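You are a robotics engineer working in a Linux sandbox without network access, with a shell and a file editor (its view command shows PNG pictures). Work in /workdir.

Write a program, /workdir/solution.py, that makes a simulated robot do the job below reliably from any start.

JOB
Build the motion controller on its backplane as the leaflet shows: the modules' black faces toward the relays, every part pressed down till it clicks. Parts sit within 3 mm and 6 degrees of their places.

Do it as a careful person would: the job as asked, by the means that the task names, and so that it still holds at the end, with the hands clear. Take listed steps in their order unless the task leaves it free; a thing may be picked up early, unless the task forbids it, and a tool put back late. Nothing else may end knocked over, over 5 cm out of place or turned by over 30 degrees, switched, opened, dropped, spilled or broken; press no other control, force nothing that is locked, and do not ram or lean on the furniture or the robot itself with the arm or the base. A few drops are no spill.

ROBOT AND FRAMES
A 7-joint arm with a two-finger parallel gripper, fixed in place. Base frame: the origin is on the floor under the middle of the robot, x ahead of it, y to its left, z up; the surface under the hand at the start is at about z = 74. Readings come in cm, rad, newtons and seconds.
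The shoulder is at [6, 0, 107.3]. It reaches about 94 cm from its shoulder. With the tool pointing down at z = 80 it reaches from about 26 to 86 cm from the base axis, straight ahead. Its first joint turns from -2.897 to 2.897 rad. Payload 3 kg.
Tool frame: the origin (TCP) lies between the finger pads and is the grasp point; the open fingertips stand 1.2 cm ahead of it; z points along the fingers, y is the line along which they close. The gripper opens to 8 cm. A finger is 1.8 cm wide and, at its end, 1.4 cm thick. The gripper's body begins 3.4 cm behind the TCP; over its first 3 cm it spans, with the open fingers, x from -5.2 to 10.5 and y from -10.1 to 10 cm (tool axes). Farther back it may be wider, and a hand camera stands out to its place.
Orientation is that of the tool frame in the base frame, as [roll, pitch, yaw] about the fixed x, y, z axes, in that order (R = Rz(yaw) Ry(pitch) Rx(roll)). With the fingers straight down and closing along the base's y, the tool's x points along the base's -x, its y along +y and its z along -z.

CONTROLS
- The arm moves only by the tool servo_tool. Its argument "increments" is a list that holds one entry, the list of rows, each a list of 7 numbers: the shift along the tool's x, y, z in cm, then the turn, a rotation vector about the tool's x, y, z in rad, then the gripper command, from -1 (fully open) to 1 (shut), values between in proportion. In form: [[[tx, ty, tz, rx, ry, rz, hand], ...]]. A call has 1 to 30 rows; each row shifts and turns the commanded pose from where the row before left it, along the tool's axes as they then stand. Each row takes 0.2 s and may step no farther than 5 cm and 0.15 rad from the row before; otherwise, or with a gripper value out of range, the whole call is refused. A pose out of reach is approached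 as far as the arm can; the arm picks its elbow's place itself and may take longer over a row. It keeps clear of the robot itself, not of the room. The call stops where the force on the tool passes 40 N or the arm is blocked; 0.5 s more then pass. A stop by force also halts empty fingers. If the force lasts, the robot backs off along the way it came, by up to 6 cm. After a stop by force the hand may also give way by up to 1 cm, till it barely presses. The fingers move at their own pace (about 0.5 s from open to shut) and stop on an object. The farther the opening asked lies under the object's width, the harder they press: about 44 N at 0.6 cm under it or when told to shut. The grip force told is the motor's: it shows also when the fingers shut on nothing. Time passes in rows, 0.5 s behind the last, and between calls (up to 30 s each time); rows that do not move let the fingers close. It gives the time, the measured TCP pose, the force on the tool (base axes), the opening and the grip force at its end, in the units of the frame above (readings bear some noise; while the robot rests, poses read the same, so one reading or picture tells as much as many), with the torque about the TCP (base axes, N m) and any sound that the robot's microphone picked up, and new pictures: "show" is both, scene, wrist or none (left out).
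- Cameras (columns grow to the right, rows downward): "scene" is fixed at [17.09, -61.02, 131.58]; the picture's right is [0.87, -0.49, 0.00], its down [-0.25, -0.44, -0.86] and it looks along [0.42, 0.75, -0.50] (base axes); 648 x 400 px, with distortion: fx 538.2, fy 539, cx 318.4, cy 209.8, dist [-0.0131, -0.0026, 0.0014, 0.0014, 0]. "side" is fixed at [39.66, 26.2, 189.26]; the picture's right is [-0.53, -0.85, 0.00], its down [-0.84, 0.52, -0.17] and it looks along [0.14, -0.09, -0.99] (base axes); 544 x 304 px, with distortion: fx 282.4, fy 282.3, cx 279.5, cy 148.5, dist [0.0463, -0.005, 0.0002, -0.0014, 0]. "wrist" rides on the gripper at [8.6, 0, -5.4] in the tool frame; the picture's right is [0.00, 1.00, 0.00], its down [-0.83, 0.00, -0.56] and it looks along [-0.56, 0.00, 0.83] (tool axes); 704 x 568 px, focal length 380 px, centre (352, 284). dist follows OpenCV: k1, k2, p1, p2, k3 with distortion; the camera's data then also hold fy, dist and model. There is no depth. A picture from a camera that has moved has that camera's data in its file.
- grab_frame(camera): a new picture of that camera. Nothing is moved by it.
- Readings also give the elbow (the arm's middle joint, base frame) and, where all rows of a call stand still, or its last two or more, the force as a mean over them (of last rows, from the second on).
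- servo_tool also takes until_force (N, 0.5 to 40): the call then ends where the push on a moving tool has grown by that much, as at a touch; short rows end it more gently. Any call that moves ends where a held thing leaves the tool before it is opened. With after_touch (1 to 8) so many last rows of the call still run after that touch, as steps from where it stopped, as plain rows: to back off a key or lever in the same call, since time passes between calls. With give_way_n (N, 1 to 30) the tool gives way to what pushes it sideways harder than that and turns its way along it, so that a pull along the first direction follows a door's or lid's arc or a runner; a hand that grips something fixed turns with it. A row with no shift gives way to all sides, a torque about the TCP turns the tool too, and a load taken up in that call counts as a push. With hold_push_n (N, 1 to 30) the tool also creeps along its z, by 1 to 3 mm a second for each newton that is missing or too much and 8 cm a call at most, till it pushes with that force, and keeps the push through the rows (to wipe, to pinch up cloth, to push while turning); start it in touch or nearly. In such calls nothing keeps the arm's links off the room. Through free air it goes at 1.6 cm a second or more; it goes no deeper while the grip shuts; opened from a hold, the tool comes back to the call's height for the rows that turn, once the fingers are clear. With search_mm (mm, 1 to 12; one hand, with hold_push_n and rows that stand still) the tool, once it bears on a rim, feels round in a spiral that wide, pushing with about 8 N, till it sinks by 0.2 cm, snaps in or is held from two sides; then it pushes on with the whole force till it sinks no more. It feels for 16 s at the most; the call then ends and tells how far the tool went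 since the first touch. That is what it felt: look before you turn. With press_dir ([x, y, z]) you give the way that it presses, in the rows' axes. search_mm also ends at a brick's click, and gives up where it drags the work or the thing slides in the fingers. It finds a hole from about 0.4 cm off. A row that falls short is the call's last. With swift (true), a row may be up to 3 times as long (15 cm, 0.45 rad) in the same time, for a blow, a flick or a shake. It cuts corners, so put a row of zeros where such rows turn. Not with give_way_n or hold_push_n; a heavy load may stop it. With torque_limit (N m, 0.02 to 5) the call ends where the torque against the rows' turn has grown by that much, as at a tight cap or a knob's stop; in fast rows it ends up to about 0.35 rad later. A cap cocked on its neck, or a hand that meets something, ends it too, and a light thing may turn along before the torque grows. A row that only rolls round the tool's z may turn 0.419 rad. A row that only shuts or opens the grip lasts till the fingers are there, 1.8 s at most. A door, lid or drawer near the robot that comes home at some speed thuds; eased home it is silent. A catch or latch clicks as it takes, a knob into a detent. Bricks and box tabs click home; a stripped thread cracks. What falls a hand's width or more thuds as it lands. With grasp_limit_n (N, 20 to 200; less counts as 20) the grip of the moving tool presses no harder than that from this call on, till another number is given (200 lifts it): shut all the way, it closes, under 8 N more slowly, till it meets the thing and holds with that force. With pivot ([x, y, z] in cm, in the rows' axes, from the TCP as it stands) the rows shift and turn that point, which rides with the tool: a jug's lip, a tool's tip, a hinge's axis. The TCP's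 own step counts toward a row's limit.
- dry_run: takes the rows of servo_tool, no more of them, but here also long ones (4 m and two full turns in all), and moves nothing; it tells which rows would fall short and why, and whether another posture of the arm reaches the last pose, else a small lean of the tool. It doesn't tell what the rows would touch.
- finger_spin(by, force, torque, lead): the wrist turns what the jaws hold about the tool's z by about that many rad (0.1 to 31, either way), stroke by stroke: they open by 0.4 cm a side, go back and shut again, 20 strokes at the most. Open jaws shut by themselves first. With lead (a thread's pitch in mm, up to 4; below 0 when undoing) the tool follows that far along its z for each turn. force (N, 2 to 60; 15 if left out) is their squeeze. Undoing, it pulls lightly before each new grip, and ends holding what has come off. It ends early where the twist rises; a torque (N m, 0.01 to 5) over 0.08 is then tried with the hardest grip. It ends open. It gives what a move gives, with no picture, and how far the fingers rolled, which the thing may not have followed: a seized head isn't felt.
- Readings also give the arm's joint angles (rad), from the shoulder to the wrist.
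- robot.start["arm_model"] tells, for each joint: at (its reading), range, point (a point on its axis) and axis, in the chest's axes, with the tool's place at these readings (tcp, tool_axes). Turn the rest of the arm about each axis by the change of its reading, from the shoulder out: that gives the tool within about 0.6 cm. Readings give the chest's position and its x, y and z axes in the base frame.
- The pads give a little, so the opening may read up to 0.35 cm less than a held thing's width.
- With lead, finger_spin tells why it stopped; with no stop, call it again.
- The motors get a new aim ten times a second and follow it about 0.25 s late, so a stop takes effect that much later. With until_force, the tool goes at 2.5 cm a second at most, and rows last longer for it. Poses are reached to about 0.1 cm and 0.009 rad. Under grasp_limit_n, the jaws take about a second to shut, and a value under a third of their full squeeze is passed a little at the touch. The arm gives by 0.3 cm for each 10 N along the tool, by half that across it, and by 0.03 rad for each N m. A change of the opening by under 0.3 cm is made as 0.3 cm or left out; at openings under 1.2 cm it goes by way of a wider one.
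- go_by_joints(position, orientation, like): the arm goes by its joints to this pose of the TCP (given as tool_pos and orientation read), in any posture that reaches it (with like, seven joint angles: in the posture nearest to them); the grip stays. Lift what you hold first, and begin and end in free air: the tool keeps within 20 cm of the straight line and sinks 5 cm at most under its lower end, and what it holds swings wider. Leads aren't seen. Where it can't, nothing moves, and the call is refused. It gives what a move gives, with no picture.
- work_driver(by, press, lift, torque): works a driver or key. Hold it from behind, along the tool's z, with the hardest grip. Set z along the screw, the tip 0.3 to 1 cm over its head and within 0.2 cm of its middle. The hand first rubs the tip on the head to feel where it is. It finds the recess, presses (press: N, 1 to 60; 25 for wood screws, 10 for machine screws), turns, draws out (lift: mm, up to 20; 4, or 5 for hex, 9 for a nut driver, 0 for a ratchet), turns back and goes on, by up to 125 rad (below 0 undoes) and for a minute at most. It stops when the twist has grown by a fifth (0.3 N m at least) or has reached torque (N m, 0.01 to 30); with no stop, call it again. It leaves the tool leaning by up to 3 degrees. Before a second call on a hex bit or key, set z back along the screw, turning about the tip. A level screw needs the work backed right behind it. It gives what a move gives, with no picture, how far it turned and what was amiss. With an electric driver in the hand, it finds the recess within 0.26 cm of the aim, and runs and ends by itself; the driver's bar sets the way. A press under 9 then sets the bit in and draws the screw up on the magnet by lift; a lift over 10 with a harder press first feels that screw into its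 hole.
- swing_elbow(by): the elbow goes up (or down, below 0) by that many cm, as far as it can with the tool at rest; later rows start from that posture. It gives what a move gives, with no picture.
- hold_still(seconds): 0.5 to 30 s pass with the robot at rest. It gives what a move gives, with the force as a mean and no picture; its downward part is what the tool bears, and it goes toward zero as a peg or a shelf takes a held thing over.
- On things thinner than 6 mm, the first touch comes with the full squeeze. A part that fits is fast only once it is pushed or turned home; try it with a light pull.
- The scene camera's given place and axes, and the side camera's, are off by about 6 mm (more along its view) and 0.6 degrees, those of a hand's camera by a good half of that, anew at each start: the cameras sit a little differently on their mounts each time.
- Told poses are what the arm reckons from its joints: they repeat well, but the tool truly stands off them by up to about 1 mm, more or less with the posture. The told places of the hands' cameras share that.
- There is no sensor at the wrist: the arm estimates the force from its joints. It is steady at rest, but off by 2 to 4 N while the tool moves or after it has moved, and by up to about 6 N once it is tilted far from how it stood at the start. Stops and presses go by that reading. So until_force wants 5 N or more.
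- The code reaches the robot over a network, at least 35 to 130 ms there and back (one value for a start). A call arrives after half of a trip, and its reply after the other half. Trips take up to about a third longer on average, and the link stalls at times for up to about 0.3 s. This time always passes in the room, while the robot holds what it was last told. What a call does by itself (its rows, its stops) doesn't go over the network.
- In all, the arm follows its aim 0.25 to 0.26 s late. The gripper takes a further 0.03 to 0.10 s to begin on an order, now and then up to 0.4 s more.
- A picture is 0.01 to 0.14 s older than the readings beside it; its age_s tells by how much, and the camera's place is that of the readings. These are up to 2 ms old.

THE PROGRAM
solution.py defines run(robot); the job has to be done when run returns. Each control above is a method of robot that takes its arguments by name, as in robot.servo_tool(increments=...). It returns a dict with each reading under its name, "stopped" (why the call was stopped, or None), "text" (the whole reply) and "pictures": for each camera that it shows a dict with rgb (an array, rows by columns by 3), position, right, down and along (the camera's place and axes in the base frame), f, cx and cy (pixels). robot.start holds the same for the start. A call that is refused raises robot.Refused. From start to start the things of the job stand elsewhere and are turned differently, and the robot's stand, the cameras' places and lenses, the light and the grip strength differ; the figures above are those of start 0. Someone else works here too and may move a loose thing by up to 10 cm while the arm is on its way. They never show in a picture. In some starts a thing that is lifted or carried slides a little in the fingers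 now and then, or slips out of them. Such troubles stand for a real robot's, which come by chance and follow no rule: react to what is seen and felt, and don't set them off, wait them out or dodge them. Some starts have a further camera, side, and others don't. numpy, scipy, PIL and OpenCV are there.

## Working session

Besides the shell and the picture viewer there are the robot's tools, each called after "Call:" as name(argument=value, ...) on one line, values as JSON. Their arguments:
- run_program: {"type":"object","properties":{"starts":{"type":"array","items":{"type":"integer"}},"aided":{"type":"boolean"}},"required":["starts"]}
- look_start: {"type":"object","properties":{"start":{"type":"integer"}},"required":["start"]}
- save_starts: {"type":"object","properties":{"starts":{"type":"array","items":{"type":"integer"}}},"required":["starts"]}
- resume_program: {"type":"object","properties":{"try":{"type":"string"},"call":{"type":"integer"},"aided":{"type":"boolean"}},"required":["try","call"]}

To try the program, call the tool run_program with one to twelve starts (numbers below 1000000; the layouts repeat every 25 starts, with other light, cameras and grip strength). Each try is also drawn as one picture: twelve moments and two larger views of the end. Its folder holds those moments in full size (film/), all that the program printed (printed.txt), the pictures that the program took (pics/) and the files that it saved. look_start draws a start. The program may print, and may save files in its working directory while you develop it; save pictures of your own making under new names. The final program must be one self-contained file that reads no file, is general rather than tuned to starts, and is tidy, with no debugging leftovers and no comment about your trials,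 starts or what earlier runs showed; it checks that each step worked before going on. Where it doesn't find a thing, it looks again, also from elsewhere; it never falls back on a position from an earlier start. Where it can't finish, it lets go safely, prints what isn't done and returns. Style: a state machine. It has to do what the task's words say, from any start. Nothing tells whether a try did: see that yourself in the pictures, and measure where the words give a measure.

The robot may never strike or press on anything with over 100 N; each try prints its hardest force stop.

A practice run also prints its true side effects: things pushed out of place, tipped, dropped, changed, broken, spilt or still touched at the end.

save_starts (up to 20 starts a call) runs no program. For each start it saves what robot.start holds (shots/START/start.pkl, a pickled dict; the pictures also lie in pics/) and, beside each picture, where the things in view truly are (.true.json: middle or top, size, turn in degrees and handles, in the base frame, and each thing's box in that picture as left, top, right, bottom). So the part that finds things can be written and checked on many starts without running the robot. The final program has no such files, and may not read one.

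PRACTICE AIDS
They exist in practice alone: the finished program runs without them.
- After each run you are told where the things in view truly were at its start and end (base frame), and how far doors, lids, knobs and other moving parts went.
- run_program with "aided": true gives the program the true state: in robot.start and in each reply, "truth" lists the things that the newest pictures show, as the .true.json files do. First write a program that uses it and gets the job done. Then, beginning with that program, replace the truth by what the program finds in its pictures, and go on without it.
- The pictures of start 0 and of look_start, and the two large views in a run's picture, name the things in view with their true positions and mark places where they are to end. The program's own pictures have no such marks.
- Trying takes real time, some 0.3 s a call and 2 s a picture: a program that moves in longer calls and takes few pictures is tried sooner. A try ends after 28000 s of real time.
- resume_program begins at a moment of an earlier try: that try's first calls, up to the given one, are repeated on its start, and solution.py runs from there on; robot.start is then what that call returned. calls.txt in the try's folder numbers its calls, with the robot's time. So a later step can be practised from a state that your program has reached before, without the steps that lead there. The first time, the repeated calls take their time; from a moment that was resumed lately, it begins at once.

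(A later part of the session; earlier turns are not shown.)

```bash
cd /workdir && cat src/c_vision.py
```

```text
# ---------------------------------------------------------------------------- seeing

HUES = {BLUE: 130, PURPLE: 52, RED: -7, ORANGE: -57, YELLOW: -81, GREEN: -145}


def tints(rgb):
    """Red and blue against green, and brightness, all as logarithms."""
    logs = np.log(cv2.GaussianBlur(rgb.astype(np.float32), (0, 0), 0.8) + 6)
    return logs[..., 0] - logs[..., 1], logs[..., 2] - logs[..., 1], logs.max(2)


def table_tint(rgb):
    """The tints of the table's blue-green top, or None if the picture shows too little of it."""
    red, blue, light = tints(rgb)
    top = (red < -0.12) & (red > -0.7) & (np.abs(blue) < 0.2)
    return [float(np.median(c[top])) for c in (red, blue, light)] if top.mean() > 0.03 else None


def colour_labels(rgb, tint):
    red, blue, light = tints(rgb)
    red, blue = red - tint[0], blue - tint[1]
    table = (red < 0.12) & (red > -0.2) & (np.abs(blue) < 0.11)
    small = [cv2.GaussianBlur(cv2.resize(c.astype(np.float32), None, fx=0.125, fy=0.125,
                                         interpolation=cv2.INTER_AREA), (0, 0), 3)
             for c in (table * light, table)]
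    light = light - cv2.resize((small[0] + 1e-3 * tint[2]) / (small[1] + 1e-3), rgb.shape[1::-1])
    red = red - 0.25
    hue, strength = np.arctan2(blue, red), np.hypot(red, blue)
    nearest = np.argmax([np.cos(hue - angle * DEG) for angle in HUES.values()], axis=0)
    labels = np.array(list(HUES), np.uint8)[nearest]
    pale = strength < 0.27
    labels[pale] = np.where(light > 0.22, WHITE, GREY)[pale]
    labels[(pale & (light < -0.6)) | ((strength < 0.45) & (light < -0.9))] = BLACK
    labels[table & (light > -0.9)] = TABLE
    return labels


def told_camera(picture):
    axes = np.array([picture["right"], picture["down"], picture["along"]]).T
    return pose(Rotation.from_matrix(axes).as_matrix(), picture["position"])


class View:
    """A picture, with the pose of its camera and what is in the way of it."""

    def __init__(self, picture, frame, tint=None, tool=None, fingers=Boxes()):
        self.frame, self.tool, self.fingers = frame, tool, fingers
        self.focal = np.array([picture["f"], picture.get("fy", picture["f"])])
        self.centre = np.array([picture["cx"], picture["cy"]]) - 0.5
        rgb = np.asarray(picture["rgb"])
        if "dist" in picture:
            lens = np.array([[self.focal[0], 0, self.centre[0]], [0, self.focal[1], self.centre[1]],
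                             [0, 0, 1]])
            rgb = cv2.undistort(rgb, lens, np.array(picture["dist"], float))
        self.rgb, self.size = rgb, np.array(rgb.shape[1::-1])
        self.tint = tint or table_tint(rgb) or [-0.25, 0.0, 4.8]
        self.tones = cv2.GaussianBlur(np.sqrt(rgb.astype(np.float32) / 255), (0, 0), 0.7)
        self.labels = colour_labels(rgb, self.tint)
        self.labels[self.cover(fingers)] = UNSEEN

    @property
    def eye(self):
        return self.frame[:3, 3]

    def pixels(self, local):
        """Where points, given in the camera's frame, show."""
        depth = local[..., 2:]
        return np.where(depth > 0.5, local[..., :2] / np.maximum(depth, 0.5) * self.focal + self.centre, -1e4)

    def project(self, points):
        return self.pixels((points - self.eye) @ self.frame[:3, :3])

    def rays(self, pixels):
        flat = (pixels - self.centre) / self.focal
        return np.column_stack([flat, np.ones(len(flat))]) @ self.frame[:3, :3].T

    def inside(self, pixels, border=0):
        return ((pixels >= border) & (pixels <= self.size - 1 - border)).all(-1)

    def labels_at(self, pixels):
        u, v = np.moveaxis(np.clip(np.rint(pixels), 0, self.size - 1).astype(int), -1, 0)
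        return np.where(self.inside(pixels), self.labels[v, u], UNSEEN)

    def tones_at(self, pixels):
        return cv2.remap(self.tones, pixels.astype(np.float32), None, cv2.INTER_CUBIC)

    def cover(self, boxes):
        """The pixels that the boxes cover."""
        mask = np.zeros(self.size[::-1], np.uint8)
        for corners in (boxes.corners() - self.eye) @ self.frame[:3, :3]:
            ahead, behind = corners[corners[:, 2] > 1], corners[corners[:, 2] <= 1]
            cuts = [a + (b - a) * (a[2] - 1) / (a[2] - b[2]) for a in ahead for b in behind]
            if len(ahead):
                points = np.rint(self.pixels(np.array([*ahead, *cuts]))).astype(np.int32)
                cv2.fillConvexPoly(mask, cv2.convexHull(points), 1)
        return mask > 0

    def nearest_edges(self, points, ways, reach):
        """For edge points in the camera's frame: the picture's edge across each, if there is one."""
        at = self.pixels(points)
        along = self.pixels(points + 0.05 * ways) - at
        along /= np.linalg.norm(along, axis=1, keepdims=True) + 1e-9
        normals = along[:, ::-1] * [-1, 1]
        steps = np.arange(-reach - 1, reach + 1.01, 0.5)
        line = at[:, None] + normals[:, None] * steps[:, None]
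        profile = sum(self.tones_at(line + side * along[:, None]) for side in (-1.5, 0, 1.5)) / 3
        slope, steps = np.linalg.norm(profile[:, 2:] - profile[:, :-2], axis=2), steps[1:-1]
        peaks = (slope[:, 1:-1] >= slope[:, :-2]) & (slope[:, 1:-1] >= slope[:, 2:]) & (slope[:, 1:-1] > 0.01)
        merit = peaks * np.minimum(slope[:, 1:-1], 0.015 * reach + 0.02) * np.exp(-(steps[1:-1] / reach) ** 2)
        best = merit.argmax(1) + 1
        a, b, c = (slope[np.arange(len(best)), best + i] for i in (-1, 0, 1))
        offsets = steps[best] + 0.25 * (a - c) / np.minimum(a - 2 * b + c, -1e-6)
        return at + normals * offsets[:, None], normals, peaks.any(1)


def nudged(change):
    return pose(spin(change[3:]), change[:3])


def fit_edges(edges, solid, views, poses_of, spread, reaches, around=Boxes()):
    """Adjusts numbers till a thing's edges lie on the edges in the pictures.

    poses_of(numbers) gives the thing's pose in each view's camera frame, and spread says how
    far each number may be off.  Returns the numbers and the share of the edges that was found.
    """
    numbers, spread = np.zeros(len(spread)), np.array(spread, float)
    share = 0.0
    for reach in reaches:
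        sights, expected, found = [], 0, 0
        for index, (view, local) in enumerate(zip(views, poses_of(numbers))):
            points = moved(local, edges.points)
            shown = (view.inside(view.pixels(points), 6) & ~solid.hide(edges.points, inverse(local)[:3, 3])
                     & ~(around + view.fingers).hide(moved(view.frame, points), view.eye))
            if shown.any():
                goals, normals, ok = view.nearest_edges(points[shown], edges.ways[shown] @ local[:3, :3].T, reach)
                sights.append((index, edges.points[shown][ok], goals[ok], normals[ok]))
                expected += shown.sum()
                found += ok.sum()
        if found < 12:
            return numbers, 0.0

        def misses(trial):
            poses = poses_of(trial)
            return np.concatenate([((views[i].pixels(moved(poses[i], points)) - goals) * normals).sum(1)
                                   for i, points, goals, normals in sights])

        miss = misses(numbers)
        slope = np.array([(misses(numbers + step) - miss) / 1e-4 for step in 1e-4 * np.eye(len(spread))])
        for width in (reach / 2, reach / 3, reach / 4):
            weighted = slope / (1 + (miss / width) ** 2)
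            step = -np.linalg.solve(weighted @ slope.T + np.diag(spread ** -2), weighted @ miss + numbers / spread ** 2)
            numbers, miss = numbers + step, miss + step @ slope
        share = float((np.abs(miss) < 1.2).sum() / expected)
    return numbers, share


def fit_pose(edges, solid, views, frame, about, spread, reaches, around=Boxes()):
    """Fits a pose by shifts along, and turns about, the axes of the frame `about`."""
    cameras = [inverse(view.frame) @ about for view in views]
    rest = inverse(about) @ frame
    change, share = fit_edges(edges, solid, views, lambda c: [camera @ nudged(c) @ rest for camera in cameras],
                              np.maximum(spread, 1e-6), reaches, around)
    return about @ nudged(change) @ rest, share


# ---------------------------------------------------------------------------- finding the fixtures

def plate_pattern(x, y):
    """What the backplane and the table round it look like from above, as weights per label."""
    plate = (np.abs(x) < 14.2) & (np.abs(y) < 8.0)
    rim = ~plate & (np.abs(x) < 17.5) & (np.abs(y) < 11.3)
    rails = (np.abs(x) < 13) & ((np.abs(y - BAY_Y) < 3.5) | (np.abs(y - SOCKET_Y) < 2.0))
    contacts = np.any([(np.abs(x - at) < width / 2 - 0.5) & (np.abs(y - BAY_Y) < 1.8)
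                       for *_, width, at in BAYS], axis=0)
    return {(TABLE,): 1.5 * rim - plate, (BLACK,): 1.0 * (rails & ~contacts) - rim,
            (GREY, WHITE): 0.7 * plate - 0.5 * rails - 0.5 * rim,
            (YELLOW, ORANGE): 4.0 * contacts - 0.5 * (plate & ~contacts)}


def plate_guesses(views, floor, middle, span, cell):
    """Poses near `middle` at which the views match the backplane's pattern, the best first."""
    steps = np.arange(-span - 21, span + 21, cell)
    ground = np.stack([*np.meshgrid(middle[0] + steps, middle[1] + steps, indexing="ij"),
                       np.full((len(steps),) * 2, floor + RAIL_TOP)], -1)
    seen = np.array([view.labels_at(view.project(ground)) for view in views])
    shown = np.maximum((seen != UNSEEN).sum(0), 1)
    near = np.arange(-round(20 / cell), round(20 / cell) + 1) * cell
    x, y = np.meshgrid(near, near, indexing="ij")
    maps = {kinds: (np.isin(seen, kinds).sum(0) / shown).astype(np.float32) for kinds in plate_pattern(x, y)}
    guesses = []
    for yaw in np.arange(0, 360, 5) * DEG:
        pattern = plate_pattern(x * math.cos(yaw) + y * math.sin(yaw), y * math.cos(yaw) - x * math.sin(yaw))
        match = sum(cv2.matchTemplate(maps[kinds], weights.astype(np.float32), cv2.TM_CCORR)
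                    for kinds, weights in pattern.items())
        i, j = np.array(np.unravel_index(match.argmax(), match.shape)) + len(near) // 2
        guesses.append((match.max() * cell ** 2, pose(spin(Z * yaw), [*ground[i, j, :2], floor])))
    return sorted(guesses, key=lambda guess: -guess[0])


def fit_plate(view, guess):
    return fit_pose(PLATE_EDGES, PLATE_RELIEF, [view], guess, guess, [2, 2, 1, 0, 0, 0.1],
                    [12, 9, 6, 6, 4, 3, 2])


def calibrate(views, plate, mount):
    """Fits the backplane's pose and the camera's place on the hand, taking in the nearer views last."""
    views = sorted(views, key=lambda view: -np.linalg.norm(view.eye - plate[:3, 3]))
    share = 0.0
    for count in (*range(min(5, len(views)), len(views) + 1, 2), len(views)):
        def poses_of(change):
            return [inverse(view.tool @ mount @ nudged(change[6:])) @ plate @ nudged(change[:6])
                    for view in views[:count]]

        change, share = fit_edges(PLATE_EDGES, PLATE_RELIEF, views[:count], poses_of,
                                  [1, 1, 1, 1e-6, 1e-6, 0.05] + [0.2] * 3 + [0.007] * 3, [12, 8, 5, 3, 2])
        plate, mount = plate @ nudged(change[:6]), mount @ nudged(change[6:])
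    return plate, mount, share


def find_leaflet(views, plate):
    """The pose of the leaflet behind the backplane: paper above its foot, table before it."""
    across, up = np.linspace(-20.5, 20.5, 15), spin(X * -LEAFLET_LEAN) @ Z
    paper = np.array([x * X + h * up for x in across for h in (0.6, 2.0, 5.0)])
    table = np.vstack([patch(across, [-0.7, -2.0], 0), patch([-24, -22.2, 22.2, 24], [0.5, 1.5, 2.5], 0)])
    best, merit = np.array([0.0, 22.0, 0.0]), 0.0
    for scale, count in ((1.5, 9), (0.5, 4)):
        steps = np.arange(-count, count + 1) * scale
        trials = best + patch(steps, steps, steps * 1.5 * DEG)
        frames = plate @ np.array([pose(spin(Z * yaw), [x, y, 0]) for x, y, yaw in trials])
        scores, counts = 0.0, 1.0
        for points, sign in ((paper, -1), (table, 1)):
            points = points @ frames[:, :3, :3].transpose(0, 2, 1) + frames[:, None, :3, 3]
            for view in views:
                labels = view.labels_at(view.project(points))
                scores += sign * (2 * (labels == TABLE).sum(1) - (labels != UNSEEN).sum(1))
                counts += (labels != UNSEEN).sum(1)
        scores = scores / (counts + 30)
        best, merit = trials[scores.argmax()], scores.max()
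    return plate @ pose(spin(Z * best[2]), [*best[:2], 0]), merit


# ---------------------------------------------------------------------------- finding the parts

def label_gains(marked):
    """How much a pixel of the second label speaks for a surface of the first."""
    gains = np.zeros((UNSEEN + 1,) * 2, np.float32)
    colours = np.arange(BLACK, UNSEEN)
    gains[np.ix_(colours, colours)] = -0.1
    gains[colours, TABLE] = -1.0
    gains[colours, BLACK] = 0.6 if marked else -0.2
    gains[colours, GREY] = 0.15
    gains[colours, colours] = 1.0
    for surface, pixel, gain in ((WHITE, GREY, 0.85), (GREY, WHITE, 0.8), (GREY, BLACK, 0.7), (GREY, TABLE, -0.6),
                                 (BLACK, GREY, 0.6), (YELLOW, ORANGE, 0.6), (ORANGE, YELLOW, 0.4),
                                 (ORANGE, RED, 0.5), (RED, ORANGE, 0.4)):
        gains[surface, pixel] = gain
    gains[TABLE, TABLE] = gains[UNSEEN] = 0.0
    return gains


GAINS = {marked: label_gains(marked) for marked in (False, True)}
HALF_TURNS = [np.eye(4)] + [turned(axis, math.pi) for axis in (X, Y, Z)]


def own_labels(shape):
    """The labels by which a shape is first noticed."""
    return {WHITE: (WHITE, GREY), GREY: (WHITE, GREY), BLACK: (BLACK,)}.get(shape.colour, (shape.colour,))


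def surfaces(shape, frames, eye, rays):
    """The colour that each ray meets, with the shape in each of the frames: [frame, ray]."""
    rot = frames[:, :3, :3].astype(np.float32)
    start = (eye - frames[:, :3, 3]).astype(np.float32)[:, None] @ rot
    pace = 1 / (rays.astype(np.float32) @ rot + 1e-9)
    colours = np.full(pace.shape[:2], TABLE)
    depth = np.full(pace.shape[:2], np.inf)
    for middle, half, colour in zip(shape.boxes.middle, shape.boxes.half, shape.colours):
        if colour != UNSEEN:
            mid, wide = (middle.astype(np.float32) - start) * pace, half.astype(np.float32) * np.abs(pace)
            a, b = mid - wide, mid + wide
            enter = np.maximum(np.maximum(a[..., 0], a[..., 1]), a[..., 2])
            met = (np.minimum(np.minimum(b[..., 0], b[..., 1]), b[..., 2]) > enter) & (enter < depth)
            colours[met], depth[met] = colour, enter[met]
    return colours


class Window:
    """The pixels of a view round a place, against which poses of a shape are compared."""

    def __init__(self, view, shape, middle, masked):
        self.view, self.shape, self.middle = view, shape, middle
        radius = 0.62 * np.linalg.norm(shape.size) + 0.3
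        around = view.project(middle + radius * np.vstack([view.frame[:3, :2].T, -view.frame[:3, :2].T]))
        pixels = patch(*np.linspace(around.min(0), around.max(0), 36).T, 0)[:, :2]
        self.rays, self.labels = view.rays(pixels), view.labels_at(pixels)
        u, v = np.clip(np.rint(pixels), 0, view.size - 1).astype(int).T
        self.labels[masked[v, u]] = UNSEEN
        own = np.isin(self.labels, [*own_labels(shape), *shape.colours, BLACK]) & (self.labels != UNSEEN)
        _, pieces = cv2.connectedComponents(own.reshape(36, 36).astype(np.uint8))
        self.own = own & np.isin(pieces, pieces[14:22, 14:22]).ravel()

    def centred(self, frames):
        """The frames, slid over the table till the shape's outline is centred on its pixels."""
        met = (surfaces(self.shape, frames, self.view.eye, self.rays) != TABLE) & (self.labels != UNSEEN)
        ground = self.rays * (self.middle[2] - self.view.eye[2]) / np.minimum(self.rays[:, 2:], -0.05)
        frames = frames.copy()
        if self.own.any():
            frames[:, :3, 3] += (ground[self.own].mean(0) - met @ ground / np.maximum(met.sum(1), 1)[:, None]) * [1, 1, 0]
        return frames

    def compare(self, frames):
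        """For each frame: how well it agrees (1 at best), and how much of the shape is in sight."""
        colours = surfaces(self.shape, frames, self.view.eye, self.rays)
        met, seen = colours != TABLE, self.labels != UNSEEN
        area = (met & seen).sum(1)
        gain = GAINS[bool(self.shape.marks)][colours, self.labels].sum(1)
        return gain / (area + (~met & self.own).sum(1) + 8), area / np.maximum(met.sum(1), 1)


def slid(frame, middle, changes):
    """Copies of a pose, shifted along the table and turned about its middle by (x, y, yaw)."""
    out = np.tile(np.eye(4), (len(changes), 1, 1))
    out[:, :3, :3] = Rotation.from_rotvec(changes[:, 2:] * Z).as_matrix()
    centre = moved(frame, middle)
    out[:, :3, 3] = centre + changes * [1, 1, 0] - out[:, :3, :3] @ centre
    return out @ frame


def climb(window, frame, steps):
    """Slides a pose over the table till it agrees best with the window."""
    stencil = patch(*[(0, -1, 1)] * 3)
    agreement = sight = 0.0
    for step in steps:
        for _ in range(4):
            frames = slid(frame, window.shape.middle, stencil * [step, step, 1.6 * step / max(window.shape.size)])
            agreements, sights = window.compare(frames)
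            best = agreements.argmax()
            frame, agreement, sight = frames[best], agreements[best], sights[best]
            if best == 0:
                break
    return frame, agreement, sight


def mark_contrast(view, shape, frame, around):
    """How clearly the shape's dark marks show where this pose would put them."""
    total = 0.0
    for dark, plain, normal in shape.marks:
        way = view.eye - moved(frame, dark.mean(0))
        facing = way @ frame[:3, :3] @ normal / np.linalg.norm(way)
        points = moved(frame, np.vstack([dark, plain]))
        pixels = view.project(points)
        shown = view.inside(pixels) & ~(around + view.fingers).hide(points, view.eye)
        if facing > 0.15 and shown.mean() > 0.6:
            light = np.where(shown, np.log(np.abs(view.tones_at(pixels[None])[0]).max(1) + 0.03), np.nan)
            if shown[:len(dark)].any() and shown[len(dark):].any():
                contrast = np.nanmean(light[len(dark):]) - np.nanmean(light[:len(dark)])
                total += np.clip(contrast, -0.15, 0.15) * min(facing, 0.5) * 30 / np.linalg.norm(way)
    return total


def half_turns(shape, frame):
    """The four poses in which a shape's hull fills the same room."""
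    return np.array([frame @ shifted(shape.middle) @ turn @ shifted(-shape.middle) for turn in HALF_TURNS])


def match_resting(view, shape, pixel, floor, masked):
    """The resting pose that best explains the pixels round a blob's middle."""
    ray = view.rays(pixel[None])[0]
    boxy = len(shape.boxes) == 1
    results = []
    for up in (X, Y, Z) if boxy else (X, Y, Z, -Z):
        height = floor + np.abs(up) @ shape.size / 2
        middle = view.eye + ray * (height - view.eye[2]) / ray[2]
        frames = np.array([shape.resting(up, yaw, middle, floor)
                           for yaw in np.arange(0, 180 if boxy or up[2] else 360, 15) * DEG])
        window = Window(view, shape, middle, masked)
        frames = window.centred(frames)
        scores = window.compare(frames)[0]
        if scores.max() > 0.25:
            opposite = (scores.argmax() + len(frames) // 2) % len(frames)
            results += [climb(window, frames[i], (0.2, 0.08)) for i in {scores.argmax(), opposite}]
    return results


def blobs(view, labels, masked, least):
    """The middles and areas of the patches that have one of the labels."""
    mask = (np.isin(view.labels, labels) & ~masked).astype(np.uint8)
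    mask = cv2.morphologyEx(cv2.morphologyEx(mask, cv2.MORPH_OPEN, np.ones((3, 3))), cv2.MORPH_CLOSE, np.ones((3, 3)))
    _, _, stats, middles = cv2.connectedComponentsWithStats(mask)
    return [(middle, area) for middle, area in zip(middles[1:], stats[1:, 4]) if area >= least]


def table_around(view, hull, masked):
    """The share of bare table in a narrow band round a box."""
    band = view.labels[view.cover(hull.grown(0.5)) & ~view.cover(hull.grown(0.2)) & ~masked]
    return (band == TABLE).sum() / max((band != UNSEEN).sum(), 1)


class Sighting:
    """A part seen in one view."""

    def __init__(self, shape, frame, agreement, sight):
        self.shape, self.pose, self.agreement, self.sight = shape, frame, agreement, sight
        self.middle = moved(frame, shape.middle)


def find_parts(view, shapes, plate, masked):
    """Every part that rests on the table in the view, outside the masked pixels."""
    floor, masked, found = plate[2, 3], masked.copy(), []
    for large, labels in dict.fromkeys((max(s.size) > 5, own_labels(s))
                                       for s in sorted(shapes, key=lambda s: -s.size.prod())):
        kinds = [s for s in shapes if (max(s.size) > 5, own_labels(s)) == (large, labels)]
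        for pixel, area in blobs(view, labels, masked, 25):
            ray = view.rays(pixel[None])[0]
            depth = (floor + 1.5 - view.eye[2]) / min(ray[2], -1e-6)
            x, y, _ = moved(inverse(plate), view.eye + depth * ray)
            if not (ray[2] < -0.3 and depth * np.linalg.norm(ray) < 58 and TABLE_SPAN[0] < x < TABLE_SPAN[1]
                    and TABLE_SPAN[2] < y < TABLE_SPAN[3]):
                continue
            area *= (depth / view.focal[0]) ** 2 / np.linalg.norm(ray)
            options = [Sighting(s, *match) for s in kinds
                       if 0.3 * s.body_size.prod() / s.body_size.max() < area < 4 * s.size.prod() / s.size.min()
                       for match in match_resting(view, s, pixel, floor, masked)]
            best = max(options, key=lambda o: o.agreement + 0.04 * abs(o.pose[2, 0]), default=None)
            if best and best.agreement > 0.5 and best.sight > 0.8:
                hull = best.shape.hull.at(best.pose)
                if table_around(view, hull, masked) > 0.55:
                    found.append(best)
                    masked |= view.cover(hull.grown(0.15))
    return found


def fit_held(view, shape, frame):
    """The pose of a part between the fingers, where it may have slid and turned; and how well it fits."""
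    def fitted(x, z, angle):
        start = view.tool @ nudged(np.array([x, 0, z, 0, angle, 0])) @ inverse(view.tool) @ frame
        return fit_pose(shape.edges, shape.boxes.grown(-0.02), [view], start, view.tool,
                        [0.4, 0, 0.4, 0, 0.15, 0], [12, 8, 5, 3, 2])

    best = fitted(0, 0, 0)
    if best[1] < 0.8:
        slides = patch([-0.5, 0, 0.5], [0, 0.5, 1.0, 1.5], np.array([-10, 0, 10]) * DEG)
        other = max((fitted(*slide) for slide in slides), key=lambda fit: fit[1])
        best = other if other[1] > best[1] + 0.05 else best
    return best
```

```bash
cd /workdir && cat src/d_plan.py
```

```text
# ---------------------------------------------------------------------------- what is where

class Part:
    """One part of the kit and what is known of it."""

    def __init__(self, shape):
        self.shape, self.seated = shape, False
        self.pose = self.last_place = None
        self.range, self.votes = math.inf, np.zeros(4)

    @property
    def middle(self):
        return moved(self.pose, self.shape.middle)

    @property
    def hull(self):
        return self.shape.hull.at(self.pose)

    @property
    def up(self):
        """The axis of its own that points up."""
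        axis = np.abs(self.pose[2, :3]).argmax()
        return np.eye(3)[axis] * np.sign(self.pose[2, axis])

    def lose(self):
        self.last_place, self.pose = self.middle, None
        self.range, self.votes = math.inf, np.zeros(4)

    def refine(self, view, frame, around):
        """Takes the pose from a view: by its edges, and by its marks which way round it is."""
        shape, middle = self.shape, moved(frame, self.shape.middle)
        self.range = float(np.linalg.norm(middle - view.eye))
        scale = view.focal[0] / self.range

        def fitted(start):
            return fit_pose(shape.edges, shape.boxes.grown(-0.02), [view], start, shifted(middle),
                            [0.3, 0.3, 0, 0, 0, 0.15], [2 + scale * cm for cm in (0.25, 0.15, 0.06, 0.02)], around)

        turns = half_turns(shape, fitted(frame)[0])
        if self.pose is not None:
            angles = [apart(turn, self.pose)[1] for turn in turns]
            self.votes = 0.6 * self.votes[np.arange(4) ^ np.argmin(angles)] * (min(angles) < 0.5)
        agreements = Window(view, shape, middle, view.cover(around)).compare(turns)[0]
        self.votes += (agreements - agreements.max()) * 30 / self.range
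        self.votes += [mark_contrast(view, shape, turn, around) for turn in turns]
        best = (self.votes + [0.02, 0, 0, 0]).argmax()
        self.pose, self.votes = fitted(turns[best])[0], self.votes[np.arange(4) ^ best]


class Bench:
    """The table with the backplane, the leaflet and the parts."""

    CELL = 2.0

    def __init__(self, floor):
        self.plate, self.leaflet = shifted(Z * floor), None
        self.steps = leaflet_steps()
        self.parts = [Part(shape) for shape, _ in self.steps]
        self.built, self.held = 0, None
        self.cells = patch(np.arange(*TABLE_SPAN[:2], self.CELL), np.arange(*TABLE_SPAN[2:], self.CELL), 0)
        self.bare = np.zeros(len(self.cells), bool)

    @property
    def floor(self):
        return self.plate[2, 3]

    @property
    def loose(self):
        return [p for p in self.parts if not p.seated and p is not self.held and p.pose is not None]

    @property
    def missing(self):
        return [p for p in self.parts if p.pose is None]

    def seat(self, step):
        return self.plate @ self.steps[step][1]

    def assembly(self, built=None):
        """The backplane with so many parts on it."""
        return sum((self.steps[step][0].hull.at(self.seat(step))
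                    for step in range(self.built if built is None else built)), PLATE_BOXES.at(self.plate))

    def fixtures(self, built=None):
        if self.leaflet is None:
            return Boxes.spanning(block(400, 400, self.floor, self.floor + LEAFLET_HEIGHT * math.cos(LEAFLET_LEAN)))
        return self.assembly(built) + LEAFLET_BOXES.at(self.leaflet).grown(0.8)

    def obstacles(self, but=None, built=None):
        return sum((p.hull for p in self.loose if p is not but), self.fixtures(built))

    def spots(self):
        """Places that lie well inside the table's top."""
        rows = len(np.arange(*TABLE_SPAN[:2], self.CELL))
        top = (self.bare | (self.assembly(0).distances(moved(self.plate, self.cells)).min(0) < 3)).reshape(rows, -1)
        top = cv2.morphologyEx(np.pad(top, 8).astype(np.uint8), cv2.MORPH_CLOSE, np.ones((7, 7)))
        return moved(self.plate, self.cells[cv2.erode(top, np.ones((9, 9)))[8:-8, 8:-8].ravel() > 0])

    def observe(self, view):
        """Brings the loose parts up to date with a view; returns those that it shows."""
        cells = moved(self.plate, self.cells)
        self.bare |= (view.labels_at(view.project(cells)) == TABLE) & (np.linalg.norm(cells - view.eye, axis=1) < 65)
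        fixed = self.fixtures() + (self.held.hull if self.held else Boxes())
        masked = view.cover(fixed.grown(0.15))
        shapes = list(dict.fromkeys(p.shape for p in self.parts if not p.seated))
        sightings, shown = find_parts(view, shapes, self.plate, masked), []
        for part in self.loose:
            distance = np.linalg.norm(part.middle - view.eye)
            if distance > 60 or not view.inside(view.project(part.middle)):
                continue
            frame, agreement, sight = climb(Window(view, part.shape, part.middle, masked), part.pose, (0.08,))
            here = min(sightings, key=lambda s: np.linalg.norm(s.middle - part.middle), default=None)
            if here and np.linalg.norm(here.middle - part.middle) < max(part.shape.size) / 2:
                closer = distance < 1.15 * part.range
                if here.agreement > agreement + (0.05 if closer else 0.3):
                    if here.shape is not part.shape:
                        part.lose()
                        continue
                    frame, agreement, part.range = here.pose, here.agreement, math.inf
                sightings.remove(here)
            if sight > 0.5 and agreement < 0.1:
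                part.lose()
            elif sight > 0.5 and agreement > 0.5:
                shown.append(part)
                if distance < 20 or (distance < 1.15 * part.range and sight > 0.8):
                    part.refine(view, frame, self.in_front(view, part, frame))
        for sighting in sorted(sightings, key=lambda s: -s.agreement):
            part = self.owner(sighting, shown)
            if part:
                part.votes = np.zeros(4)
                part.refine(view, sighting.pose, self.in_front(view, part, sighting.pose))
                shown.append(part)
        return shown

    def in_front(self, view, part, frame):
        """The things that may hide some of a part."""
        around = self.obstacles(part)
        middle = moved(frame, part.shape.middle)
        nearer = around.distances(view.eye[None])[:, 0] < np.linalg.norm(middle - view.eye)
        nearer &= around.distances(middle[None])[:, 0] > 0.3
        return Boxes(around.middle[nearer], around.half[nearer], around.rot[nearer])

    def owner(self, sighting, shown):
        """The part that a new sighting belongs to: a missing one, or one that has been moved."""
        missing = [p for p in self.missing if p.shape is sighting.shape]
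        if missing:
            return missing[0]
        others = [p for p in self.loose if p.shape is sighting.shape and p not in shown
                  and sighting.agreement > 0.7 and np.linalg.norm(p.middle - sighting.middle) < 14]
        return min(others, key=lambda p: np.linalg.norm(p.middle - sighting.middle), default=None)


# ---------------------------------------------------------------------------- ways to hold a part

PAD = patch(np.linspace(-0.8, 0.8, 7), 0, np.linspace(-0.6, 1.1, 7))
HOVER = 5.0


class Hold:
    """A grip on a part: the tool's pose in the part's frame.

    up:   the part's axis that points up when it is set down again.
    ease: how much less the hand leans then, which keeps it off the table.
    skew: how far the jaws are off square as they close; they turn the part by that much.
    """

    def __init__(self, tool, width, merit, up, ease=0.0, skew=0.0):
        self.tool, self.width, self.merit, self.up, self.ease, self.skew = tool, width, merit, up, ease, skew
        self.put = tool @ turned(Y, ease)


def pad_share(shape, tools):
    """For each tool pose in the part's frame, how much of a pad lies on the part's body."""
    points = PAD @ tools[:, :3, :3].transpose(0, 2, 1) + tools[:, None, :3, 3]
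    return (np.abs(points - shape.body_middle) < shape.body_size / 2).all(2).mean(1)


def clear_of_table(tools, width):
    return np.minimum(lowest(finger_boxes(width), tools) - 0.22, lowest(HAND_BODY, tools) - 0.4)


def hold_options(shape, up, across, tilt):
    """Tool poses in the part's frame on a grid over the body, with their merits."""
    rest = shape.resting(up, 0.0, (0, 0), 0.0)
    closing, body = rest[:3, :3] @ across, moved(rest, shape.body_middle)
    rot = downward(math.atan2(-closing[0], closing[1]), tilt)
    along = np.cross(closing, Z)
    length, height = np.abs(np.array([along, Z]) @ rest[:3, :3]) @ shape.body_size / 2 + 1
    grid = patch(np.arange(-length, length, 0.1 + length / 20), 0, np.arange(-height, height, 0.07))
    tools = np.tile(pose(rot), (len(grid), 1, 1))
    tools[:, :3, 3] = body + grid[:, :1] * along + grid[:, 2:] * Z
    width = np.abs(across) @ shape.body_size
    tools = inverse(rest) @ tools[clear_of_table(tools, width) > 0]
    depth = ((shape.corners.reshape(-1, 3) - tools[:, None, :3, 3]) * tools[:, None, :3, 2]).sum(2).min(1)
    share = pad_share(shape, tools)
    lever = np.linalg.norm(moved(tools[0], PAD.mean(0)) - tools[0, :3, 3] + tools[:, :3, 3] - shape.body_middle, axis=1)
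    good = (depth > -2.9) & (share > 0.15)
    return tools[good], (np.sqrt(share) - 0.06 * lever)[good], width


def closing_axes(shape, up):
    return [sign * axis for axis in (X, Y, Z) for sign in (1, -1)
            if not axis @ up and (axis[2] == 0 or len(shape.boxes) == 1 or shape.size[0] < 2)]


@functools.cache
def turning_holds(shape, up):
    """Grips that turn a part by a quarter turn toward upright."""
    up, holds = np.array(up), []
    for across, tilt in itertools.product(closing_axes(shape, up), np.arange(43, 56, 2) * DEG):
        new_up = np.cross(across, up)
        if new_up[2] <= up[2] or (up[2] == 0 and new_up[2] == 0):
            continue
        tools, merits, width = hold_options(shape, up, across, tilt)
        rest = shape.resting(new_up, 0.0, (0, 0), 0.0)
        options = []
        for ease in np.array([0, 2, 4]) * DEG:
            clear = clear_of_table(rest @ tools @ turned(Y, ease), width)
            score = np.where(clear > 0, merits - 1.5 * ease + 0.3 * np.minimum(clear, 0.5), -1)
            if len(score) and score.max() > 0:
                options.append(Hold(tools[score.argmax()], width, score.max(), new_up, ease))
        holds += sorted(options, key=lambda hold: -hold.merit)[:1]
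    return holds


@functools.cache
def shifting_holds(shape, up):
    """Grips that move a part as it lies: by its middle, or by an end or askew where it is far off."""
    up, holds = np.array(up), []
    for across, tilt in itertools.product(closing_axes(shape, up), np.array([-30, -15, 0, 15, 30, 40, 50]) * DEG):
        tools, merits, width = hold_options(shape, up, across, tilt)
        if not len(tools):
            continue
        forward = tools[:, :3, 3] @ np.cross(across, up) * np.sign(tilt)
        firm = merits > 0.6 * merits.max()
        for index in {merits.argmax(), np.where(firm, forward, -np.inf).argmax()}:
            holds += [Hold(tools[index], width, merits[index] - 0.25 * abs(tilt) - 1.5 * abs(skew) - 0.2 * abs(across[2]),
                           up, skew=skew) for skew in np.array([0, -12, 12, -24, 24]) * DEG]
    return holds


def seating_holds(shape):
    """Grips from above on an upright part."""
    holds, width = [], shape.body_size[shape.across]
    for yaw, tilt, below in itertools.product((0, math.pi), np.array([0, -10, 10]) * DEG, np.arange(-0.3, 1.6, 0.15)):
        rot = downward(yaw + (1 - shape.across) * math.pi / 2, tilt)
        tool = pose(rot, Z * (shape.size[2] - below) - rot[:, 2] * [0.5, 0.5, 0])
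        holds.append(Hold(tool, width, np.sqrt(pad_share(shape, tool[None])[0]) - 1.2 * abs(tilt) + 0.02 * below, Z))
    return holds


class Move:
    """One grip on a part, and where it takes it."""

    def __init__(self, part, hold, opening, target=None, seating=False):
        self.part, self.hold, self.opening, self.target, self.seating = part, hold, opening, target, seating

    @property
    def grip_pose(self):
        return grip_poses(self.part.pose[None], self.part.shape, self.hold)[0]


def grip_poses(frames, shape, hold):
    """Where the tool goes to take the part, for each of the part's poses."""
    skew = shifted(shape.body_middle) @ pose(spin(hold.up * hold.skew)) @ shifted(-shape.body_middle)
    return frames @ skew @ hold.tool


def raised(frames, by):
    return shifted(Z * by) @ frames


# ---------------------------------------------------------------------------- planning

class Planner:
    """Chooses grips, free spots, viewpoints and the ways between them."""

    MARGIN, SAG = 1.5, 1.8

    def __init__(self, arm, kinematics, bench):
        self.arm, self.kinematics, self.bench = arm, kinematics, bench

    def room(self, tools, obstacles, lifts=(0.0, HOVER)):
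        """How far the joints stay from their stops at these poses and above them (< 0: no way)."""
        room = np.full(len(tools), np.inf)
        for lift in lifts:
            joints, here = self.kinematics.solve(raised(tools, lift))
            clear = self.kinematics.link_gaps(joints, obstacles, self.bench.floor) > 0.7
            room = np.minimum(room, np.where(clear, here, -1.0))
        return room

    def ranked(self, part, holds, obstacles):
        """The holds that can be had on a part where it is, as moves, the best first."""
        tools = np.array([grip_poses(part.pose[None], part.shape, hold)[0] for hold in holds]).reshape(-1, 4, 4)
        room, moves = self.room(tools, obstacles) if holds else [], []
        for hold, tool, spare in zip(holds, tools, room):
            if spare < 0.08:
                continue
            length = part.shape.size @ np.abs(np.cross(hold.up, hold.tool[:3, 1]))
            needed = hold.width + length * abs(math.sin(hold.skew))
            for play in (2.4, 1.6, 1.0):
                opening = min(needed + play, FULLY_OPEN)
                gap = gaps(hand_boxes(opening), tool[None], obstacles, 1.5)[0]
                if opening > needed + 0.7 and gap > (0.8 if play > 1 else 0.3):
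                    merit = hold.merit + 0.15 * gap + 0.05 * play + 0.6 * min(spare, 0.4)
                    moves.append((merit, Move(part, hold, opening)))
                    break
        return [move for _, move in sorted(moves, key=lambda item: -item[0])]

    def seat_holds(self, step):
        """The grips with which the part of a step can be put in, each with the seat's pose."""
        bench, shape = self.bench, self.bench.steps[step][0]
        obstacles, found = bench.fixtures(step), []
        for turn in (0,) if shape.keyed else (0, math.pi):
            seat, holds = bench.seat(step) @ turned(Z, turn), seating_holds(shape)
            tools = seat @ np.array([hold.tool for hold in holds])
            gap = gaps(hand_boxes(holds[0].width + RELEASE_PLAY), tools, obstacles, 0.7)
            room = self.room(tools, obstacles)
            for hold, clear, spare in zip(holds, gap, room):
                if clear > 0.25 and spare > 0.08:
                    hold.merit += 0.8 * clear + 0.6 * min(spare, 0.4)
                    hold.seat = seat
                    found.append(hold)
        return sorted(found, key=lambda hold: -hold.merit)

    def can_seat(self, shape, grip, seat):
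        """Whether a grip, as it has come to be, still serves to press the part in."""
        tool, obstacles = (seat @ grip)[None], self.bench.fixtures()
        return (pad_share(shape, grip[None])[0] > 0.35 and -grip[2, 2] > math.cos(15 * DEG)
                and abs(moved(grip, PAD.mean(0))[1 - shape.across]) < 0.3 * shape.size[1 - shape.across]
                and gaps(hand_boxes(self.arm.width + RELEASE_PLAY), tool, obstacles)[0] > 0.1
                and self.room(tool, obstacles)[0] > 0.02)

    def onward_holds(self, shape, up, step):
        return self.seat_holds(step)[:12] if up[2] > 0.5 else turning_holds(shape, tuple(up))

    def spot(self, move, step, built=None):
        """A free resting pose for the move's part from which the work on it can go on."""
        bench, part, hold = self.bench, move.part, move.hold
        shape, obstacles = part.shape, bench.obstacles(part, built)
        places = bench.spots()
        places = places[obstacles.distances(places).min(0) > np.linalg.norm(shape.size) / 2 + 3]
        radii = np.linalg.norm((places - self.kinematics.shoulder)[:, :2], axis=1)
        cost = np.linalg.norm(places - part.middle, axis=1) + 3 * np.maximum(np.abs(radii - 54) - 10, 0)
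        cost += 40 * bench.assembly(0).grown(2).hide(places, part.middle * [1, 1, 0] + Z * bench.floor)
        rests = np.array([shape.resting(hold.up, yaw, (0, 0), bench.floor) for yaw in np.arange(0, 360, 20) * DEG])
        onward = sorted(self.onward_holds(shape, hold.up, step), key=lambda h: -h.merit)
        onward = list({tuple(np.round(h.tool[:3, 1])): h for h in onward[::-1]}.values())
        for batch in np.array_split(np.argsort(cost), max(len(cost) // 20, 1)):
            frames = np.repeat(rests[None], len(batch), 0)
            frames[..., :2, 3] += places[batch, None, :2]
            frames, merit = frames.reshape(-1, 4, 4), -np.repeat(cost[batch], len(rests)) / 60
            for choices in ([hold.put], [h.tool for h in onward]):
                best = np.full(len(frames), -np.inf)
                for tool in choices:
                    gap = gaps(hand_boxes(min(hold.width + 2.4, FULLY_OPEN)), frames @ tool, obstacles, 2.5)
                    free = np.nonzero((gap > 1.3) & (merit > -np.inf))[0]
                    if len(free):
                        room = self.room(frames[free] @ tool, obstacles)
                        best[free] = np.maximum(best[free], np.where(room > 0.2, np.minimum(room, 0.7) + 0.1 * gap[free], -np.inf))
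                merit = merit + best
            merit -= [0.1 * apart(frame @ hold.put, move.grip_pose)[1] for frame in frames]
            if len(merit) and merit.max() > -np.inf:
                return frames[merit.argmax()]
        return None

    def with_spot(self, moves, step, built=None):
        for move in moves[:4]:
            move.target = self.spot(move, step, built)
            if move.target is not None:
                return move
        return None

    def step_of(self, part):
        """The last step at which this part may be wanted."""
        return max(step for step, (shape, _) in enumerate(self.bench.steps) if shape is part.shape)

    def advance(self, part, step):
        """The move that seats a part, or turns it toward upright."""
        moves = self.ranked(part, self.onward_holds(part.shape, part.up, step), self.bench.obstacles(part))
        if moves and part.up[2] > 0.5:
            moves[0].target, moves[0].seating = moves[0].hold.seat, True
            return moves[0]
        return self.with_spot(moves, step)

    def shift(self, part):
        """The move that takes a part, as it lies, to where it stays within easy reach."""
        moves = self.ranked(part, shifting_holds(part.shape, tuple(part.up)), self.bench.obstacles(part))
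        step = self.step_of(part)
        return self.with_spot(moves, step, step)

    def unblock(self, part):
        """The move that takes a neighbour out of the way."""
        moves = self.ranked(part, shifting_holds(part.shape, tuple(part.up)), self.bench.fixtures())
        for move in moves[:12]:
            for other in self.bench.loose:
                if other is not part and gaps(hand_boxes(move.opening), move.grip_pose[None], other.hull)[0] < 0.8:
                    shift = self.shift(other)
                    if shift:
                        return shift
        return None

    def endangered(self, part):
        """Whether the next part to be seated would bar every good grip on this one."""
        fixtures = self.bench.fixtures(min(self.bench.built + 1, self.step_of(part)))
        if self.bench.assembly(0).distances(part.middle[None]).min() > 14:
            return False
        holds = [hold for hold in shifting_holds(part.shape, tuple(part.up)) if not hold.skew]
        return not self.ranked(part, holds, fixtures.grown(0.3))

    def next_move(self):
        bench = self.bench
        shape = bench.steps[bench.built][0]
        wanted = sorted((p for p in bench.loose if p.shape is shape), key=lambda p: (-p.up[2], p.range))
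        plans = [lambda p=p: self.endangered(p) and self.shift(p) for p in bench.loose if p.shape is not shape]
        plans += [lambda p=p: self.advance(p, bench.built) for p in wanted]
        plans += [lambda p=p: self.shift(p) for p in wanted]
        plans += [lambda p=p: self.unblock(p) for p in wanted]
        return next(filter(None, (plan() for plan in plans)), None)

    def viewpoints(self, target, mount, yaw, tilt, distance):
        """Tool poses from which the hand camera sees the target, the nearest to the wish first."""
        tools, costs = [], []
        for turn, lean, farther in itertools.product(np.arange(-150, 181, 30) * DEG, np.array([0, 15, -15, 30]) * DEG,
                                                     (0, 5, -5, 10, 16)):
            rot = downward(yaw + turn, tilt + lean)
            tools.append(pose(rot, target - rot @ moved(mount, (distance + farther) * np.array([0, -0.12, 1]))))
            costs.append(abs(turn) + 2 * abs(lean) + abs(farther) / 12)
        tools, obstacles = np.array(tools), self.bench.obstacles()
        hand = hand_boxes(FULLY_OPEN)
        good = ((gaps(hand, tools, obstacles) > 2.5) & (lowest(hand, tools) > self.bench.floor + 8.5)
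                & (self.room(tools, obstacles, [0.0]) > 0.15))
        return tools[good][np.argsort(np.array(costs)[good])]

    def route(self, goal, load=Boxes()):
        """Poses that lead the hand, and what it holds, to above the goal clear of everything."""
        kinematics, bench = self.kinematics, self.bench
        obstacles = bench.obstacles()
        hand = hand_boxes(max(self.arm.width, self.arm.opening))
        floor = bench.floor + (7.0 if bench.missing else 0.0)

        def clearance(frames):
            carried = [(hand, frames)] + ([(load, frames), (load, raised(frames, -self.SAG))] if len(load) else [])
            return np.min([np.minimum(gaps(boxes, at, obstacles), lowest(boxes, at) - floor)
                           for boxes, at in carried], axis=0)

        def freed(frame):
            column = np.array([raised(frame, lift) for lift in np.arange(0, 18, 0.5)])
            return column[np.minimum(clearance(column), self.MARGIN + 0.3).argmax()]

        ends = np.array([freed(self.arm.pose), freed(goal)])
        needed = min(self.MARGIN, clearance(ends).min() - 0.1)
        a = kinematics.to_polar(ends[0], self.arm.joints[6])
        b = kinematics.to_polar(ends[1], kinematics.solve(ends[1:])[0][0, 6])
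        options = [[a, b]]
        for lift, radius in sorted(itertools.product((0, 2, 4, 7, 11, 16, 22, 30), (99, 62, 50, 40)),
                                   key=lambda o: o[0] + (o[1] < 99) * (75 - o[1]) / 2):
            high = [np.array([*end[:2], max(a[2], b[2]) + lift, *end[3:]]) for end in (a, b)]
            drawn_in = [np.array([min(end[0], radius), *end[1:]]) for end in high]
            options.append([a, high[0], *drawn_in, high[1], b])
        for corners in options:
            way = [ends[0]] * 2
            for start, end in zip(corners, corners[1:]):
                count = math.ceil(np.linalg.norm((end - start) * [1, max(start[0], end[0]), 1, 22, 22, 22]) / 3)
                way += [kinematics.from_polar(start + (end - start) * i / count) for i in range(1, count + 1)]
                way += way[-1:] * (count > 0)
            frames = np.array(way)
            if clearance(frames).min() >= needed and self.room(frames, obstacles, [0.0]).min() > 0.02:
                return way
        return None
```

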